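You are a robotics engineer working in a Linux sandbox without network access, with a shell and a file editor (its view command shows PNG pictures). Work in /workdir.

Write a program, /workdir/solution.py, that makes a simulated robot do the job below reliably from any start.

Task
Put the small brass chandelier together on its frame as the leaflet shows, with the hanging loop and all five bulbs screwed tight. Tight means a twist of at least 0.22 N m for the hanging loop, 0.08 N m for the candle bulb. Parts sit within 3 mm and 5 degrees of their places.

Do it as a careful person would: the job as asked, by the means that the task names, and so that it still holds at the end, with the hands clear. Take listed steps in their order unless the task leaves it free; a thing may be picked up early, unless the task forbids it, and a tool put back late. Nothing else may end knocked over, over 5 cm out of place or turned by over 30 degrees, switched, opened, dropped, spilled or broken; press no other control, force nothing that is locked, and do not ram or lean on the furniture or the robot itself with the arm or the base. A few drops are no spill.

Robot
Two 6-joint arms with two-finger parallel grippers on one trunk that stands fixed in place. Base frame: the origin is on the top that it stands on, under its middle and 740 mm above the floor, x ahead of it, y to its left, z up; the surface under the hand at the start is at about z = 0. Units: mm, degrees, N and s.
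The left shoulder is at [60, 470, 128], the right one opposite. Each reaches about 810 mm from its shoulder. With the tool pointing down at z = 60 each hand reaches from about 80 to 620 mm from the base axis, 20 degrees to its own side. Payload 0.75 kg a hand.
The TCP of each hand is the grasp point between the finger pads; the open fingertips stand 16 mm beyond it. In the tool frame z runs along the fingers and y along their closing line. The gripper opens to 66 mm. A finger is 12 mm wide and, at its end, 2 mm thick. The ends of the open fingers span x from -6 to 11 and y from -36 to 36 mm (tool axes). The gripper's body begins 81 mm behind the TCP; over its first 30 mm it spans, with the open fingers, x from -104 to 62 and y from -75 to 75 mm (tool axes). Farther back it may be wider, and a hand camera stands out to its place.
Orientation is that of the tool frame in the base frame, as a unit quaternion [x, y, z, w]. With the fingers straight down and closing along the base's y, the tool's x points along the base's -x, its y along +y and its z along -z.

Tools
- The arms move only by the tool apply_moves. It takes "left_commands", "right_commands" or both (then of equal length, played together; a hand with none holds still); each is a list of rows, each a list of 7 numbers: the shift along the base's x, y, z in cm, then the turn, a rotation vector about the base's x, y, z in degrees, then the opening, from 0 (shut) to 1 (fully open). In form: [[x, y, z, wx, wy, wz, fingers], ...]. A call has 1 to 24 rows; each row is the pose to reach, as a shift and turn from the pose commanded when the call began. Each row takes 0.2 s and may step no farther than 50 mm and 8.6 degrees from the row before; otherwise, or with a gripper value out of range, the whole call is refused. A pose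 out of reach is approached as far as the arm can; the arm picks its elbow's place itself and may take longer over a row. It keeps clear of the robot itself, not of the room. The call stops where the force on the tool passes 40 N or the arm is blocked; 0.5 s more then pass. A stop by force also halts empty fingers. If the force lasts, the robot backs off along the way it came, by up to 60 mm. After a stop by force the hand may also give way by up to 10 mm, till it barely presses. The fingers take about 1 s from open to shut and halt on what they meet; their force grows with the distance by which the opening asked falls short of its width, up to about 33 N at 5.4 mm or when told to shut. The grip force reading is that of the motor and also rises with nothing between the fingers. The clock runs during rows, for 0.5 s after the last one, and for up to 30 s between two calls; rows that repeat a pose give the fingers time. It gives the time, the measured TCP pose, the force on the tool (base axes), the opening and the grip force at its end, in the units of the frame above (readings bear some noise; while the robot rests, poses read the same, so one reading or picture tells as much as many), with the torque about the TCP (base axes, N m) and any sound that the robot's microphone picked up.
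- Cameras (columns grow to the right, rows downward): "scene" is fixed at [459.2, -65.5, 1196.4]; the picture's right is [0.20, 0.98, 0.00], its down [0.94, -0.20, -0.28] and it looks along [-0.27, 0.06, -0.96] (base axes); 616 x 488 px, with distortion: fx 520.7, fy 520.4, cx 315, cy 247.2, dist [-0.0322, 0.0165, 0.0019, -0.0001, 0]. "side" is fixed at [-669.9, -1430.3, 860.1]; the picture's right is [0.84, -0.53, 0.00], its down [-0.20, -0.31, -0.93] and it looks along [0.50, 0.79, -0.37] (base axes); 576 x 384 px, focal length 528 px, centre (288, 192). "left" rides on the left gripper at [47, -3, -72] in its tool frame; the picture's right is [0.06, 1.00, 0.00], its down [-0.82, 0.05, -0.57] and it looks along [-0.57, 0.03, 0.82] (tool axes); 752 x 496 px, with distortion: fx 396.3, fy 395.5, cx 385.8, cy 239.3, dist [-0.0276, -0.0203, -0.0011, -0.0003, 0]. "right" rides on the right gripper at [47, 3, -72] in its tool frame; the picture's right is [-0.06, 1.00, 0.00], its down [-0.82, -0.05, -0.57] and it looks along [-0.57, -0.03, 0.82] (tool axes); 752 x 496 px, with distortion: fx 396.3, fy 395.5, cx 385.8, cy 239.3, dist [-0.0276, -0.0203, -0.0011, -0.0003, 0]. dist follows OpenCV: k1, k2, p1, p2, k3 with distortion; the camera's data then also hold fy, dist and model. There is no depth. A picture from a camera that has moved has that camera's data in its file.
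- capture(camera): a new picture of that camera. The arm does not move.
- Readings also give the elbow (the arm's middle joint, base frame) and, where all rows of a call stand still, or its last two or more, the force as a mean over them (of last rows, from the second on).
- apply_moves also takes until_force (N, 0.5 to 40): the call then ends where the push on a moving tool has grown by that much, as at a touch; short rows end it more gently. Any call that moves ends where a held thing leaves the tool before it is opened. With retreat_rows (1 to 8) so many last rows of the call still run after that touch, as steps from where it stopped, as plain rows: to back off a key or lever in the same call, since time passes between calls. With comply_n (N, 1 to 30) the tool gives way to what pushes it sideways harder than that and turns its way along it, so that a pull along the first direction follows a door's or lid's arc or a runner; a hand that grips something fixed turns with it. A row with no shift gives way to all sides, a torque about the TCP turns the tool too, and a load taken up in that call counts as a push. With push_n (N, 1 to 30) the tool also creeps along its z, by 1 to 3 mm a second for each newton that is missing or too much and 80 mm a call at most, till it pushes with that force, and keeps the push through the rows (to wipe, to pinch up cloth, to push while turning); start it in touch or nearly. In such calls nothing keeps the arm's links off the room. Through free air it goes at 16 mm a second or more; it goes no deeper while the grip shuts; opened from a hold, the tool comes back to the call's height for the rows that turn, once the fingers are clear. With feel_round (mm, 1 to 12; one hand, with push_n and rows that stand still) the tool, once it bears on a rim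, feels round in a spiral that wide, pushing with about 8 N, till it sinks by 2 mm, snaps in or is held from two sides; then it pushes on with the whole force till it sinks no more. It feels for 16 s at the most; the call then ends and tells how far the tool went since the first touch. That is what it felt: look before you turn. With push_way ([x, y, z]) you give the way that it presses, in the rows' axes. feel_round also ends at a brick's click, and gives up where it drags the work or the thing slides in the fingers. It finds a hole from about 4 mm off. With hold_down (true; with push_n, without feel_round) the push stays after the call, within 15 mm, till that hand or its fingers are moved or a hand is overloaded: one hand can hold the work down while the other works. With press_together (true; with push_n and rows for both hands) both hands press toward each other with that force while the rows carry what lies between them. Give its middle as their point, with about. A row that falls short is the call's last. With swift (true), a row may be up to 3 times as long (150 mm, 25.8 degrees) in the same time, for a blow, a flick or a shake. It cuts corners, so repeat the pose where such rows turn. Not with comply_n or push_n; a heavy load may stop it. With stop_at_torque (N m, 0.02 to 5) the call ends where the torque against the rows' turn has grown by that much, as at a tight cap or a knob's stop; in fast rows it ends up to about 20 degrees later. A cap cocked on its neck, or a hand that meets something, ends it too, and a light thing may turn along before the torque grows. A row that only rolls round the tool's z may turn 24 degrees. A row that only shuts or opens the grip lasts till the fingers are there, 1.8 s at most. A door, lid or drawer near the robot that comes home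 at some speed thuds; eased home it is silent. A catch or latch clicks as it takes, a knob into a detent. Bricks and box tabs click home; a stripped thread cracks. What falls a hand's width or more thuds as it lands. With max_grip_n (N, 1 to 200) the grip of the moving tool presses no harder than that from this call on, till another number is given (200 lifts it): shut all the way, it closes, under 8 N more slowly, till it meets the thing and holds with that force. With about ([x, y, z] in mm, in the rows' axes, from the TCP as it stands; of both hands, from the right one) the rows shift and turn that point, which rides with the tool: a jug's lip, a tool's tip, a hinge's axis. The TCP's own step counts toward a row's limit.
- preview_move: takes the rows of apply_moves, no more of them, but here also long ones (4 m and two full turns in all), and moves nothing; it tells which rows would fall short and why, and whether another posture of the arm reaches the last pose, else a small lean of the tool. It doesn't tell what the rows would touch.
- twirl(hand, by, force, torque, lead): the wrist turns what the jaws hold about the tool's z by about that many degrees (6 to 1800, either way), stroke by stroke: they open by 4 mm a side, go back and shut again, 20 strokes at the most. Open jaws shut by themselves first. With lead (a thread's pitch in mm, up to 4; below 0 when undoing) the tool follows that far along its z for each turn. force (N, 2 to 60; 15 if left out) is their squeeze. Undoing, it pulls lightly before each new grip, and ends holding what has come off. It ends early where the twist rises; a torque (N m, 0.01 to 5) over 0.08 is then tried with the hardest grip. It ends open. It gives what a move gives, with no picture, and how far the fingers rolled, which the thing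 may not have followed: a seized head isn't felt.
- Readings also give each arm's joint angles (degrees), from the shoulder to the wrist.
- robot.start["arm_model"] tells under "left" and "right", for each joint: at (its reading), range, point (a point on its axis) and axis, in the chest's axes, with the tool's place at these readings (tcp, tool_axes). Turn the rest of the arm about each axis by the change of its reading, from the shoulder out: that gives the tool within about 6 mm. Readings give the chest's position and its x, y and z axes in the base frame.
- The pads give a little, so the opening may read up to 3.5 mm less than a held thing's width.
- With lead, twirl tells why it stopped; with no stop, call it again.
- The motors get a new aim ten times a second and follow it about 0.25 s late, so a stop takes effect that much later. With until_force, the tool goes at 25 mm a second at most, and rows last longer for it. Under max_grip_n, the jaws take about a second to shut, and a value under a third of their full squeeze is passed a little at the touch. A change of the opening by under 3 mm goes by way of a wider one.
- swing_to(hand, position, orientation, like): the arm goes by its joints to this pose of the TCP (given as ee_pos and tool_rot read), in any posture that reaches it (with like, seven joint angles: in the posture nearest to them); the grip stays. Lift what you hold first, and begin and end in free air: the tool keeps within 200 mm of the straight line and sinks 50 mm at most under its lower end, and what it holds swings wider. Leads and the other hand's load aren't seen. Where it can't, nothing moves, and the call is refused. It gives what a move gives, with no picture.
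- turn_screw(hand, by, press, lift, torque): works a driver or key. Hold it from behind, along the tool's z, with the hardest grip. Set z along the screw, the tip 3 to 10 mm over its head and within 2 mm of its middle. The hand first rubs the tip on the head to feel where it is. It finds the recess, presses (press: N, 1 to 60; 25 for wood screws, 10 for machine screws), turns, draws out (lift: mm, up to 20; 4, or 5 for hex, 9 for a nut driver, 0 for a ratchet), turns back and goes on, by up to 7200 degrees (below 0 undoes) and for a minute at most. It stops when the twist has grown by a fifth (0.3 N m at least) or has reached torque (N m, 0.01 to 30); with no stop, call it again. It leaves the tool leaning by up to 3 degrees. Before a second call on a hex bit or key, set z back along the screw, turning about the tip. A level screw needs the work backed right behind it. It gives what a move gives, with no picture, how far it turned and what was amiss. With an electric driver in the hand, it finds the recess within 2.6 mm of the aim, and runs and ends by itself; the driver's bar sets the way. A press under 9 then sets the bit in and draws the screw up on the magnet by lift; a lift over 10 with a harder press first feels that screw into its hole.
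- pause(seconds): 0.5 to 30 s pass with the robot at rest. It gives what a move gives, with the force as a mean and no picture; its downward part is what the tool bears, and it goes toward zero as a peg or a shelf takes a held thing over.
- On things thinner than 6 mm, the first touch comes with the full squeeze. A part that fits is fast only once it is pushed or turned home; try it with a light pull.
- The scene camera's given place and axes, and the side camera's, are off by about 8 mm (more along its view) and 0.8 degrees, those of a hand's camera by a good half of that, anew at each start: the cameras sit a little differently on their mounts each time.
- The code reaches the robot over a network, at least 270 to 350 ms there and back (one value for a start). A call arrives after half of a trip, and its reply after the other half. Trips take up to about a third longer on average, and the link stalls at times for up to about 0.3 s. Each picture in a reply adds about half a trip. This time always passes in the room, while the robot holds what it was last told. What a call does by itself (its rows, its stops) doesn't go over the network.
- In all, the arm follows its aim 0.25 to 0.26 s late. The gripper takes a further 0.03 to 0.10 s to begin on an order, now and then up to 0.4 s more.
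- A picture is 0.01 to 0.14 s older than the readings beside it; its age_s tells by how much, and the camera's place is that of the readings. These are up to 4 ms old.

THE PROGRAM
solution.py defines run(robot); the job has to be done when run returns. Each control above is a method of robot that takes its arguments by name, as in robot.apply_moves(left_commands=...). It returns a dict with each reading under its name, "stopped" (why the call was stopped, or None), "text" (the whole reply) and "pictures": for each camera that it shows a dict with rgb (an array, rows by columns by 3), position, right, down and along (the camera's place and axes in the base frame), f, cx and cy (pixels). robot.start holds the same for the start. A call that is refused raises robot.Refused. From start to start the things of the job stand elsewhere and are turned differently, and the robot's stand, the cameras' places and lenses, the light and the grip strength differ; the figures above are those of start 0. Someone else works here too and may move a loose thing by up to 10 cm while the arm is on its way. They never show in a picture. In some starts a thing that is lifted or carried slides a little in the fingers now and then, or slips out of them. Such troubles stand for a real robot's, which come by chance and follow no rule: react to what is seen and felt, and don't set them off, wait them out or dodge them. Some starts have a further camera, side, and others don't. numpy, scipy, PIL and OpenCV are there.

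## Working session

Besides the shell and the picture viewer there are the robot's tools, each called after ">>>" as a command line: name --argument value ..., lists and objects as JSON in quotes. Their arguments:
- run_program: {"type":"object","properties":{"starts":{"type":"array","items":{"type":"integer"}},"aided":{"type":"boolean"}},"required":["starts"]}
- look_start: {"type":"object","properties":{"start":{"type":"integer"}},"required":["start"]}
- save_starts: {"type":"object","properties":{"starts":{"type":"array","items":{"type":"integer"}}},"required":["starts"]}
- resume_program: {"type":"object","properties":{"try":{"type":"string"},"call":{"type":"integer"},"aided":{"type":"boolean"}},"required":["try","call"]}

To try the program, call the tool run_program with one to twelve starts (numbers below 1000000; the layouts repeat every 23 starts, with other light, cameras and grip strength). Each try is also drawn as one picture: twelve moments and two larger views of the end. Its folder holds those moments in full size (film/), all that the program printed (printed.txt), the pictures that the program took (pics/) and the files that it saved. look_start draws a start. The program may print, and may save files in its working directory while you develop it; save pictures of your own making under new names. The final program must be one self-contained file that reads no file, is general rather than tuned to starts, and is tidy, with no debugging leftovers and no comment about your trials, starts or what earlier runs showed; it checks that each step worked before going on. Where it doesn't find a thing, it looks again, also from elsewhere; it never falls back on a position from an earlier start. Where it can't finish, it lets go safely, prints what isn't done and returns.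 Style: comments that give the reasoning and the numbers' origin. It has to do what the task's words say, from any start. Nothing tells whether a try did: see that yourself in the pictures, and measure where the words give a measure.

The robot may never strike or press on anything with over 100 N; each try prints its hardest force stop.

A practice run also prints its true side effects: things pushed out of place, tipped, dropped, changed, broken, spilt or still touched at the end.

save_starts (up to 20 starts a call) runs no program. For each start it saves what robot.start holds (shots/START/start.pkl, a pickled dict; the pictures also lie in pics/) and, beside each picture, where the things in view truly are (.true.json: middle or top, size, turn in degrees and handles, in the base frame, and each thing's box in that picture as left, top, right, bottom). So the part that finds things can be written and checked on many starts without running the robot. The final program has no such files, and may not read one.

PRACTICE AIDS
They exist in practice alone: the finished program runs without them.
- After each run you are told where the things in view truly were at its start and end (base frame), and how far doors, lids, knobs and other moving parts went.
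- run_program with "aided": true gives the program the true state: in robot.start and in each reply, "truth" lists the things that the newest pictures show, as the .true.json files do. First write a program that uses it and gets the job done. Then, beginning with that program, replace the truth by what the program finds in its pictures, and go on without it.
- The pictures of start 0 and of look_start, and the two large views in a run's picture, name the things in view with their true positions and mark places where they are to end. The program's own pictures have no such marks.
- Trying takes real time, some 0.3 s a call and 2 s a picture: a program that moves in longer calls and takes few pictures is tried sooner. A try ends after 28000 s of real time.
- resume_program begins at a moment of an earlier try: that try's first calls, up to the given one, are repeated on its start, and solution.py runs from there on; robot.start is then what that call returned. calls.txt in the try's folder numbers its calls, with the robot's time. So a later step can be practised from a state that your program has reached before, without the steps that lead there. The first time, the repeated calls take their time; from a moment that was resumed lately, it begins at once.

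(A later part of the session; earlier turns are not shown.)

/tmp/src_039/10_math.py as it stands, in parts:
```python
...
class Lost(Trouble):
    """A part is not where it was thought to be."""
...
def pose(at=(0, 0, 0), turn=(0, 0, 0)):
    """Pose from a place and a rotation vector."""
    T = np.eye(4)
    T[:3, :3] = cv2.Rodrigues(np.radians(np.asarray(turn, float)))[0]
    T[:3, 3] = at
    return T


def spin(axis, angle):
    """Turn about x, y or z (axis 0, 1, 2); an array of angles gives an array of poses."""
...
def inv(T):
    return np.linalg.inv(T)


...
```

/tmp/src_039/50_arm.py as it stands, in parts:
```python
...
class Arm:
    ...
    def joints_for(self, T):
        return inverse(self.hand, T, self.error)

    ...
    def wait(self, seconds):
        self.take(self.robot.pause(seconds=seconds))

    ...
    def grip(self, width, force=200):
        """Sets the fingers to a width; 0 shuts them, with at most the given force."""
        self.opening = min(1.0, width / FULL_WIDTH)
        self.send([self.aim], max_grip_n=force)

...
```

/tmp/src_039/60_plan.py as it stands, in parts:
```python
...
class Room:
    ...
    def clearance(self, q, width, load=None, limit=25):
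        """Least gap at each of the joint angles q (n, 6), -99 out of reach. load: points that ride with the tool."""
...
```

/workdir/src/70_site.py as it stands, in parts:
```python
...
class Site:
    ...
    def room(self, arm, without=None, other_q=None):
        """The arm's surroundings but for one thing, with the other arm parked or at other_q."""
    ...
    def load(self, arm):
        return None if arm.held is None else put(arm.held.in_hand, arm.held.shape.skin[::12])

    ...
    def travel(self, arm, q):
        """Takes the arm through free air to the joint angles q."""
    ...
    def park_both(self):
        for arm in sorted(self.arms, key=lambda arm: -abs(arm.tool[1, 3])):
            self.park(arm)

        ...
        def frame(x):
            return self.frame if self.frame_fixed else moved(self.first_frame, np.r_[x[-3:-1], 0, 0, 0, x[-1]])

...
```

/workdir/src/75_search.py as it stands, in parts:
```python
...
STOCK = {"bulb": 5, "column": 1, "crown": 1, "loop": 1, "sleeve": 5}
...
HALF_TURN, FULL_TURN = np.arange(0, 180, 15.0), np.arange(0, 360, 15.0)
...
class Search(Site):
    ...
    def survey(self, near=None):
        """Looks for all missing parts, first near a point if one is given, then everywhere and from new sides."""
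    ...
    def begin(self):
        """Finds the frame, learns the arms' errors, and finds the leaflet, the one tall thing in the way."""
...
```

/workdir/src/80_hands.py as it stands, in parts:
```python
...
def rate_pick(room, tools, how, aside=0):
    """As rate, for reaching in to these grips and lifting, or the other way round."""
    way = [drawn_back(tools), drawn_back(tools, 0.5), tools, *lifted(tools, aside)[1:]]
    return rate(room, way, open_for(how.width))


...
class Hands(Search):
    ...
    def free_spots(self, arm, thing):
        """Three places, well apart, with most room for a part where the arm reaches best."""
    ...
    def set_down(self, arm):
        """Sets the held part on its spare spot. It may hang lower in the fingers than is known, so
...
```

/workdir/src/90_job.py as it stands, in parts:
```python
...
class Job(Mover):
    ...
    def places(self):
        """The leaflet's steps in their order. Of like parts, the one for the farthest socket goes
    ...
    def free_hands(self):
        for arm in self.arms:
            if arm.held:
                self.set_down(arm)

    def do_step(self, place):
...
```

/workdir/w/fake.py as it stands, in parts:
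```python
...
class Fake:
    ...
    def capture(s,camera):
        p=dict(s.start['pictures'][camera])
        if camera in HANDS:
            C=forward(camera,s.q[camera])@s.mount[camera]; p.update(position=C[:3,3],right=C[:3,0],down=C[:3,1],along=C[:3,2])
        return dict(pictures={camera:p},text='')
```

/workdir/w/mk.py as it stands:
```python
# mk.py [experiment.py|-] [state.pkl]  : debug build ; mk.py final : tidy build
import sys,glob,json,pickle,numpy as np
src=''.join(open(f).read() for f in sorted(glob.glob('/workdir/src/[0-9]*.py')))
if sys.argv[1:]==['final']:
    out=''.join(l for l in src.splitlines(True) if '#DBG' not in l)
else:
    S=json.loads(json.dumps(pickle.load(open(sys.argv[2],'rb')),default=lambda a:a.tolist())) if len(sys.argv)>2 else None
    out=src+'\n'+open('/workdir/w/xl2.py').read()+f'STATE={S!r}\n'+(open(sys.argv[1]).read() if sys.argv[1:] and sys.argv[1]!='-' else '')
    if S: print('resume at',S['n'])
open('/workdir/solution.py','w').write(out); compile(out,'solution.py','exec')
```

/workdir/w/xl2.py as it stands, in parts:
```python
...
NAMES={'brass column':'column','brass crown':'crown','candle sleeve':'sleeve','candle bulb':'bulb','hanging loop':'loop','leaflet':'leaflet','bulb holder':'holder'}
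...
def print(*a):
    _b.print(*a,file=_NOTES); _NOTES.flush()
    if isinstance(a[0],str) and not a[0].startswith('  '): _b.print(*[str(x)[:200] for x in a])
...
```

```bash
cd /workdir; cat > /tmp/x51.py <<'E'
def xrun(sp):
    job=Job(sp); job.begin(); job.survey(); job.steps=job.places()
    rng=np.random.default_rng(int(abs(sp.start['left_ee_pos'][0]*1000+sp.start['right_wrist_force'][0]*77)))
    t00=_time.process_time()
    class Dropped(BaseException): pass
    def put_on(arm,place):
        th=arm.held
        if place.thread is None and th.kind=='bulb': return Job.put_on(job,arm,place)
        if STATE_['armed'] is False: raise Dropped
        for _ in range(200):
            a=np.radians(rng.uniform(40,170)); r=rng.uniform(85,210); p=job.frame[:3,3]+[r*np.cos(a),r*np.sin(a),rng.uniform(60,130)]
            T=pose(p,[rng.normal()*8,rng.normal()*8,0])@spin(2,rng.uniform(-180,180))@inv(th.in_hand); q=arm.joints_for(T)
            if job.room(arm).clearance(q[None],66,job.load(arm))[0]>6:
                try: job.travel(arm,q); break
                except Trouble as e: print('  drop travel',e)
        arm.held=None; arm.grip(66); arm.wait(2); STATE_['armed']=False
        print(f'DROP {th.kind} at {p.round()} n={sp.n}'); raise Lost(th)
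    job.put_on=put_on
    order=list(rng.permutation(3))*DROPS
    for k in order[:DROPS]:
        place=job.steps[k]; place.tried=[]; STATE_['armed']=True; n0=sp.n; t0=_time.process_time()
        if STOCK[place.kind]==0: continue
        while 1:
          try:
            job.do_step(place)
          except Dropped:
            print(f'RECOVERED {place.kind} calls {sp.n-n0} cpu {_time.process_time()-t0:.0f}')
            arm=next(a for a in job.arms if a.held); th=arm.held
            for spot in job.free_spots(arm,th):
                goals=pose(spot)@spin(2,FULL_TURN); sc=rate_pick(job.room(arm),goals@inv(th.in_hand),th.how)
                if sc.max()>0: th.spare_spot=goals[sc.argmax()]; break
            job.set_down(arm)
          except Trouble as e:
            print(f'FAILED {place.kind}: {e}'); STOCK[place.kind]=0
            try: job.free_hands(); job.park_both()
            except Trouble as e: print('then',e); return
            sp.capture(camera='scene'); print('   truth',[{k:v for k,v in t.items() if k not in('box','name','size')} for t in sp.truth or [] if NAMES.get(t['name'])==place.kind])
          break
    job.park_both()
STATE_={}; DROPS=6
E
python3 w/mk.py /tmp/x51.py
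```

```text
(no output)
```

>>> run_program --starts '[9,12,0,3]' --aided true

```text
start 9: the program ran to its end; ended at 2761 s after 769 calls; force stops 0; side effects: none; picture: runs/043_start9/film.png
truly, at the start (base frame, mm): brass column middle [260.0, 141.0, 41.0], turned -56.0 degrees; brass crown middle [473.0, 241.0, 12.0], turned -74.0 degrees; candle sleeve middle [213.0, 428.0, 29.0], turned -86.0 degrees; candle sleeve middle [132.0, 328.0, 29.0], turned -95.0 degrees; candle sleeve middle [167.0, 205.0, 29.0], turned -111.0 degrees; candle sleeve middle [215.0, 321.0, 29.0], turned -102.0 degrees; candle sleeve middle [207.0, 269.0, 29.0], turned -107.0 degrees; hanging loop middle [266.0, 457.0, 27.0], turned -84.0 degrees; candle bulb middle [313.0, -173.0, 52.0], turned -121.0 degrees; candle bulb middle [279.0, -229.0, 52.0], turned -121.0 degrees; candle bulb middle [245.0, -285.0, 52.0], turned -121.0 degrees; candle bulb middle [352.0, -235.0, 52.0], turned -121.0 degrees; candle bulb middle [318.0, -291.0, 52.0], turned -121.0 degrees; bulb holder middle [307.0, -246.0, 11.0], turned -121.0 degrees; leaflet middle [563.0, -288.0, 133.0], turned -89.0 degrees
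truly, at the end (base frame, mm): brass column middle [58.0, 210.0, 41.0], turned 22.0 degrees; brass crown middle [305.0, 76.0, 18.0], turned 30.0 degrees; candle sleeve middle [213.0, 428.0, 29.0], turned -86.0 degrees; candle sleeve middle [132.0, 328.0, 29.0], turned -95.0 degrees; candle sleeve middle [359.0, 268.0, 29.0], turned -108.0 degrees; candle sleeve middle [215.0, 321.0, 29.0], turned -102.0 degrees; candle sleeve middle [422.0, 385.0, 29.0], turned -96.0 degrees; hanging loop middle [142.0, 110.0, 8.0], turned 85.0 degrees; candle bulb middle [313.0, -173.0, 52.0], turned -121.0 degrees; candle bulb middle [279.0, -229.0, 52.0], turned -121.0 degrees; candle bulb middle [245.0, -285.0, 52.0], turned -121.0 degrees; candle bulb middle [352.0, -235.0, 52.0], turned -121.0 degrees; candle bulb middle [318.0, -291.0, 52.0], turned -121.0 degrees; bulb holder middle [307.0, -246.0, 11.0], turned -121.0 degrees; leaflet middle [563.0, -288.0, 133.0], turned -89.0 degrees; tall side middle [320.0, 724.0, 51.0], turned 0.0 degrees
DROP loop at [468. 185. 128.] n=70
hanging loop: the loop is not where it was
hanging loop: a part had to be set down elsewhere first
hanging loop: the loop is not where it was
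hanging loop: the loop is not where it was
hanging loop: the loop is not where it was
hanging loop: the loop is not where it was
RECOVERED loop calls 197 cpu 827
DROP crown at [411. 146. 129.] n=282
crown: the crown is not where it was
crown: a part had to be set down elsewhere first
crown: the crown is not where it was
RECOVERED crown calls 139 cpu 312
DROP column at [223. 119. 129.] n=424
column: the column is not where it was
column: a part had to be set down elsewhere first
RECOVERED column calls 74 cpu 114
DROP loop at [227. 174. 125.] n=510
hanging loop: the loop is not where it was
hanging loop: the loop is not where it was
hanging loop: the loop is not where it was
RECOVERED loop calls 97 cpu 239
DROP crown at [277.  87. 121.] n=612
crown: the crown is not where it was
FAILED crown: neither hand gets at the crown
DROP column at [189.  80.  75.] n=667
column: the column is not where it was
column: a part had to be set down elsewhere first
column: a part had to be set down elsewhere first
RECOVERED column calls 106 cpu 234
cpu 2110 calls 769

start 12: the program crashed; ended at 621 s after 191 calls; force stops 0; side effects: none; picture: runs/043_start12/film.png
truly, at the start (base frame, mm): brass column middle [355.0, 242.0, 41.0], turned -99.0 degrees; brass crown middle [470.0, 293.0, 12.0], turned -80.0 degrees; candle sleeve middle [184.0, 364.0, 29.0], turned 120.0 degrees; candle sleeve middle [132.0, 306.0, 29.0], turned -104.0 degrees; candle sleeve middle [240.0, 322.0, 29.0], turned -117.0 degrees; candle sleeve middle [189.0, 293.0, 29.0], turned -118.0 degrees; candle sleeve middle [285.0, 224.0, 29.0], turned -58.0 degrees; hanging loop middle [336.0, 340.0, 27.0], turned -76.0 degrees; candle bulb middle [299.0, -314.0, 52.0], turned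 -52.0 degrees; candle bulb middle [340.0, -366.0, 52.0], turned -52.0 degrees; candle bulb middle [381.0, -418.0, 52.0], turned -52.0 degrees; candle bulb middle [371.0, -299.0, 52.0], turned -52.0 degrees; candle bulb middle [412.0, -351.0, 52.0], turned -52.0 degrees; bulb holder middle [366.0, -346.0, 11.0], turned -52.0 degrees; leaflet middle [594.0, -196.0, 133.0], turned -91.0 degrees
truly, at the end (base frame, mm): brass column middle [355.0, 242.0, 41.0], turned -99.0 degrees; brass crown middle [222.0, 179.0, 12.0], turned -85.0 degrees; candle sleeve middle [184.0, 364.0, 29.0], turned 120.0 degrees; candle sleeve middle [132.0, 306.0, 29.0], turned -104.0 degrees; candle sleeve middle [240.0, 322.0, 29.0], turned -117.0 degrees; candle sleeve middle [189.0, 293.0, 29.0], turned -118.0 degrees; candle sleeve middle [285.0, 224.0, 29.0], turned -58.0 degrees; hanging loop middle [336.0, 340.0, 27.0], turned -76.0 degrees; candle bulb middle [299.0, -314.0, 52.0], turned -52.0 degrees; candle bulb middle [340.0, -366.0, 52.0], turned -52.0 degrees; candle bulb middle [381.0, -418.0, 52.0], turned -52.0 degrees; candle bulb middle [371.0, -299.0, 52.0], turned -52.0 degrees; candle bulb middle [412.0, -351.0, 52.0], turned -52.0 degrees; bulb holder middle [366.0, -346.0, 11.0], turned -52.0 degrees
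crown: the crown does not sit in the fingers as it should
crown: the crown is not where it was
crown: a part had to be set down elsewhere first
crown: the crown is not where it was
DROP crown at [400. 133. 127.] n=152
crown: the crown is not where it was
RECOVERED crown calls 127 cpu 113
cpu 332 calls 191
Traceback (most recent call last):
  File "solution.py", line 2113, in xrun
    job.do_step(place)
    ~~~~~~~~~~~^^^^^^^
  File "solution.py", line 1998, in do_step
    return self.try_step(place)
           ~~~~~~~~~~~~~^^^^^^^
  File "solution.py", line 1956, in try_step
    self.put_on(arm, place)
    ~~~~~~~~~~~^^^^^^^^^^^^
  File "solution.py", line 2097, in put_on
    if STATE_['armed'] is False: raise Dropped
                                 ^^^^^^^^^^^^^
<run_path>.xrun.<locals>.Dropped

During handling of the above exception, another exception occurred:

Traceback (most recent call last):
  File "solution.py", line 2054, in run
    try: (globals().get('xrun') or _run)(Spy(robot))
         ~~~~~~~~~~~~~~~~~~~~~~~~~~~~~~~^^^^^^^^^^^^
  File "solution.py", line 2120, in xrun
    job.set_down(arm)
    ~~~~~~~~~~~~^^^^^
  File "solution.py", line 1659, in set_down
    self.travel(arm, arm.joints_for(raised(tool, 55)))
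    ~~~~~~~~~~~^^^^^^^^^^^^^^^^^^^^^^^^^^^^^^^^^^^^^^^
  File "solution.py", line 849, in travel
    stopped = arm.follow(way, speed=10 if arm.wary else 40)
  File "solution.py", line 609, in follow
    stopped = self.glide(aims, speed, **options)
  File "solution.py", line 601, in glide
    return self.send([chain[k] for k in rows] + [chain[-1]] * 2, **options)
           ~~~~~~~~~^^^^^^^^^^^^^^^^^^^^^^^^^^^^^^^^^^^^^^^^^^^^^^^^^^^^^^^
  File "solution.py", line 584, in send
    raise Lost(thing)
<run_path>.Lost: the crown is not where it was

start 0: the program ran to its end; ended at 2656 s after 657 calls; force stops 1, the hardest at 49 N; side effects: none; picture: runs/043_start0/film.png
truly, at the start (base frame, mm): brass column middle [379.0, 128.0, 41.0], turned -98.0 degrees; brass crown middle [371.0, 381.0, 12.0], turned -87.0 degrees; candle sleeve middle [223.0, 453.0, 29.0], turned -75.0 degrees; candle sleeve middle [67.0, 191.0, 29.0], turned -119.0 degrees; candle sleeve middle [190.0, 303.0, 29.0], turned -53.0 degrees; candle sleeve middle [135.0, 310.0, 29.0], turned -106.0 degrees; candle sleeve middle [297.0, 242.0, 29.0], turned -117.0 degrees; hanging loop middle [313.0, 314.0, 27.0], turned -109.0 degrees; candle bulb middle [291.0, -203.0, 52.0], turned -110.0 degrees; candle bulb middle [269.0, -265.0, 52.0], turned -110.0 degrees; candle bulb middle [247.0, -328.0, 52.0], turned -110.0 degrees; candle bulb middle [342.0, -256.0, 52.0], turned -110.0 degrees; candle bulb middle [320.0, -319.0, 52.0], turned -110.0 degrees; bulb holder middle [300.0, -276.0, 11.0], turned -110.0 degrees; leaflet middle [547.0, -286.0, 133.0], turned -90.0 degrees
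truly, at the end (base frame, mm): brass column middle [171.0, 208.0, 20.0], turned 88.0 degrees; brass crown middle [266.0, 58.0, 14.0], turned 122.0 degrees; candle sleeve middle [223.0, 453.0, 29.0], turned -75.0 degrees; candle sleeve middle [67.0, 191.0, 29.0], turned -119.0 degrees; candle sleeve middle [190.0, 303.0, 29.0], turned -53.0 degrees; candle sleeve middle [135.0, 310.0, 29.0], turned -106.0 degrees; candle sleeve middle [297.0, 242.0, 29.0], turned -117.0 degrees; hanging loop middle [227.0, 54.0, 8.0], turned -177.0 degrees; candle bulb middle [291.0, -203.0, 52.0], turned -110.0 degrees; candle bulb middle [269.0, -265.0, 52.0], turned -110.0 degrees; candle bulb middle [247.0, -328.0, 52.0], turned -110.0 degrees; candle bulb middle [342.0, -256.0, 52.0], turned -110.0 degrees; candle bulb middle [320.0, -319.0, 52.0], turned -110.0 degrees; bulb holder middle [300.0, -276.0, 11.0], turned -110.0 degrees; leaflet middle [547.0, -286.0, 133.0], turned -90.0 degrees; tall side middle [270.0, 724.0, 51.0], turned 0.0 degrees
DROP loop at [372.  72.  97.] n=73
hanging loop: the loop is not where it was
hanging loop: the loop does not sit in the fingers as it should
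hanging loop: a part had to be set down elsewhere first
hanging loop: the loop does not sit in the fingers as it should
hanging loop: a part had to be set down elsewhere first
RECOVERED loop calls 153 cpu 143
DROP column at [348. 114. 112.] n=236
column: the column is not where it was
column: the column is not where it was
RECOVERED column calls 142 cpu 1174
DROP crown at [275.  94. 102.] n=386
crown: the crown is not where it was
crown: the left arm was stopped: stopped in row 3 (left hand): the force on the tool passed its limit at 49 N (the readings are from after the stop); the commanded pose is now the measured one
crown: the crown is not where it was
FAILED crown: neither hand gets at the crown
DROP loop at [220. 178. 121.] n=451
hanging loop: the loop is not where it was
hanging loop: the loop is not where it was
FAILED loop: neither hand gets at the loop
DROP column at [214.  58. 113.] n=557
column: the column is not where it was
column: the column is not where it was
RECOVERED column calls 105 cpu 384
cpu 3359 calls 657

start 3: the program ran to its end; ended at 2970 s after 817 calls; force stops 0; side effects: none; picture: runs/043_start3/film.png
truly, at the start (base frame, mm): brass column middle [322.0, 169.0, 41.0], turned -76.0 degrees; brass crown middle [413.0, 252.0, 12.0], turned -84.0 degrees; candle sleeve middle [248.0, 440.0, 29.0], turned -61.0 degrees; candle sleeve middle [106.0, 275.0, 29.0], turned -83.0 degrees; candle sleeve middle [87.0, 135.0, 29.0], turned -128.0 degrees; candle sleeve middle [316.0, 333.0, 29.0], turned -99.0 degrees; candle sleeve middle [228.0, 238.0, 29.0], turned -60.0 degrees; hanging loop middle [305.0, 461.0, 27.0], turned -60.0 degrees; candle bulb middle [306.0, -157.0, 52.0], turned -100.0 degrees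; candle bulb middle [295.0, -222.0, 52.0], turned -100.0 degrees; candle bulb middle [283.0, -287.0, 52.0], turned -100.0 degrees; candle bulb middle [365.0, -201.0, 52.0], turned -100.0 degrees; candle bulb middle [354.0, -266.0, 52.0], turned -100.0 degrees; bulb holder middle [327.0, -228.0, 11.0], turned -100.0 degrees; leaflet middle [541.0, -288.0, 133.0], turned -87.0 degrees
truly, at the end (base frame, mm): brass column middle [422.0, 416.0, 41.0], turned 70.0 degrees; brass crown middle [73.0, 27.0, 12.0], turned -79.0 degrees; candle sleeve middle [248.0, 440.0, 29.0], turned -61.0 degrees; candle sleeve middle [106.0, 275.0, 29.0], turned -83.0 degrees; candle sleeve middle [242.0, 268.0, 29.0], turned -127.0 degrees; candle sleeve middle [316.0, 333.0, 29.0], turned -99.0 degrees; candle sleeve middle [332.0, 416.0, 29.0], turned -61.0 degrees; hanging loop middle [60.0, 183.0, 8.0], turned 89.0 degrees; candle bulb middle [306.0, -157.0, 52.0], turned -100.0 degrees; candle bulb middle [295.0, -222.0, 52.0], turned -100.0 degrees; candle bulb middle [283.0, -287.0, 52.0], turned -100.0 degrees; candle bulb middle [365.0, -201.0, 52.0], turned -100.0 degrees; candle bulb middle [354.0, -266.0, 52.0], turned -100.0 degrees; bulb holder middle [327.0, -228.0, 11.0], turned -100.0 degrees; leaflet middle [541.0, -288.0, 133.0], turned -87.0 degrees; tall side middle [270.0, 724.0, 51.0], turned 0.0 degrees
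DROP column at [447. 153. 105.] n=72
column: the column is not where it was
RECOVERED column calls 45 cpu 71
DROP loop at [359.  76. 124.] n=124
hanging loop: the loop is not where it was
RECOVERED loop calls 64 cpu 141
crown: the crown is not where it was
DROP crown at [218.  82.  79.] n=215
crown: the crown is not where it was
crown: a part had to be set down elsewhere first
crown: a part had to be set down elsewhere first
crown: a part had to be set down elsewhere first
crown: a part had to be set down elsewhere first
crown: a part had to be set down elsewhere first
crown: the crown is not where it was
RECOVERED crown calls 221 cpu 323
DROP column at [389. 189.  66.] n=425
column: the column is not where it was
column: a part had to be set down elsewhere first
RECOVERED column calls 69 cpu 210
hanging loop: a part had to be set down elsewhere first
hanging loop: the loop is not where it was
DROP loop at [190.  80. 109.] n=543
hanging loop: the loop is not where it was
hanging loop: the loop is not where it was
hanging loop: the loop is not where it was
RECOVERED loop calls 191 cpu 503
DROP crown at [159. 129. 104.] n=702
crown: the crown is not where it was
crown: a part had to be set down elsewhere first
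crown: the loop is not where it was
crown: a part had to be set down elsewhere first
FAILED crown: neither hand gets at the crown
cpu 1760 calls 817
```

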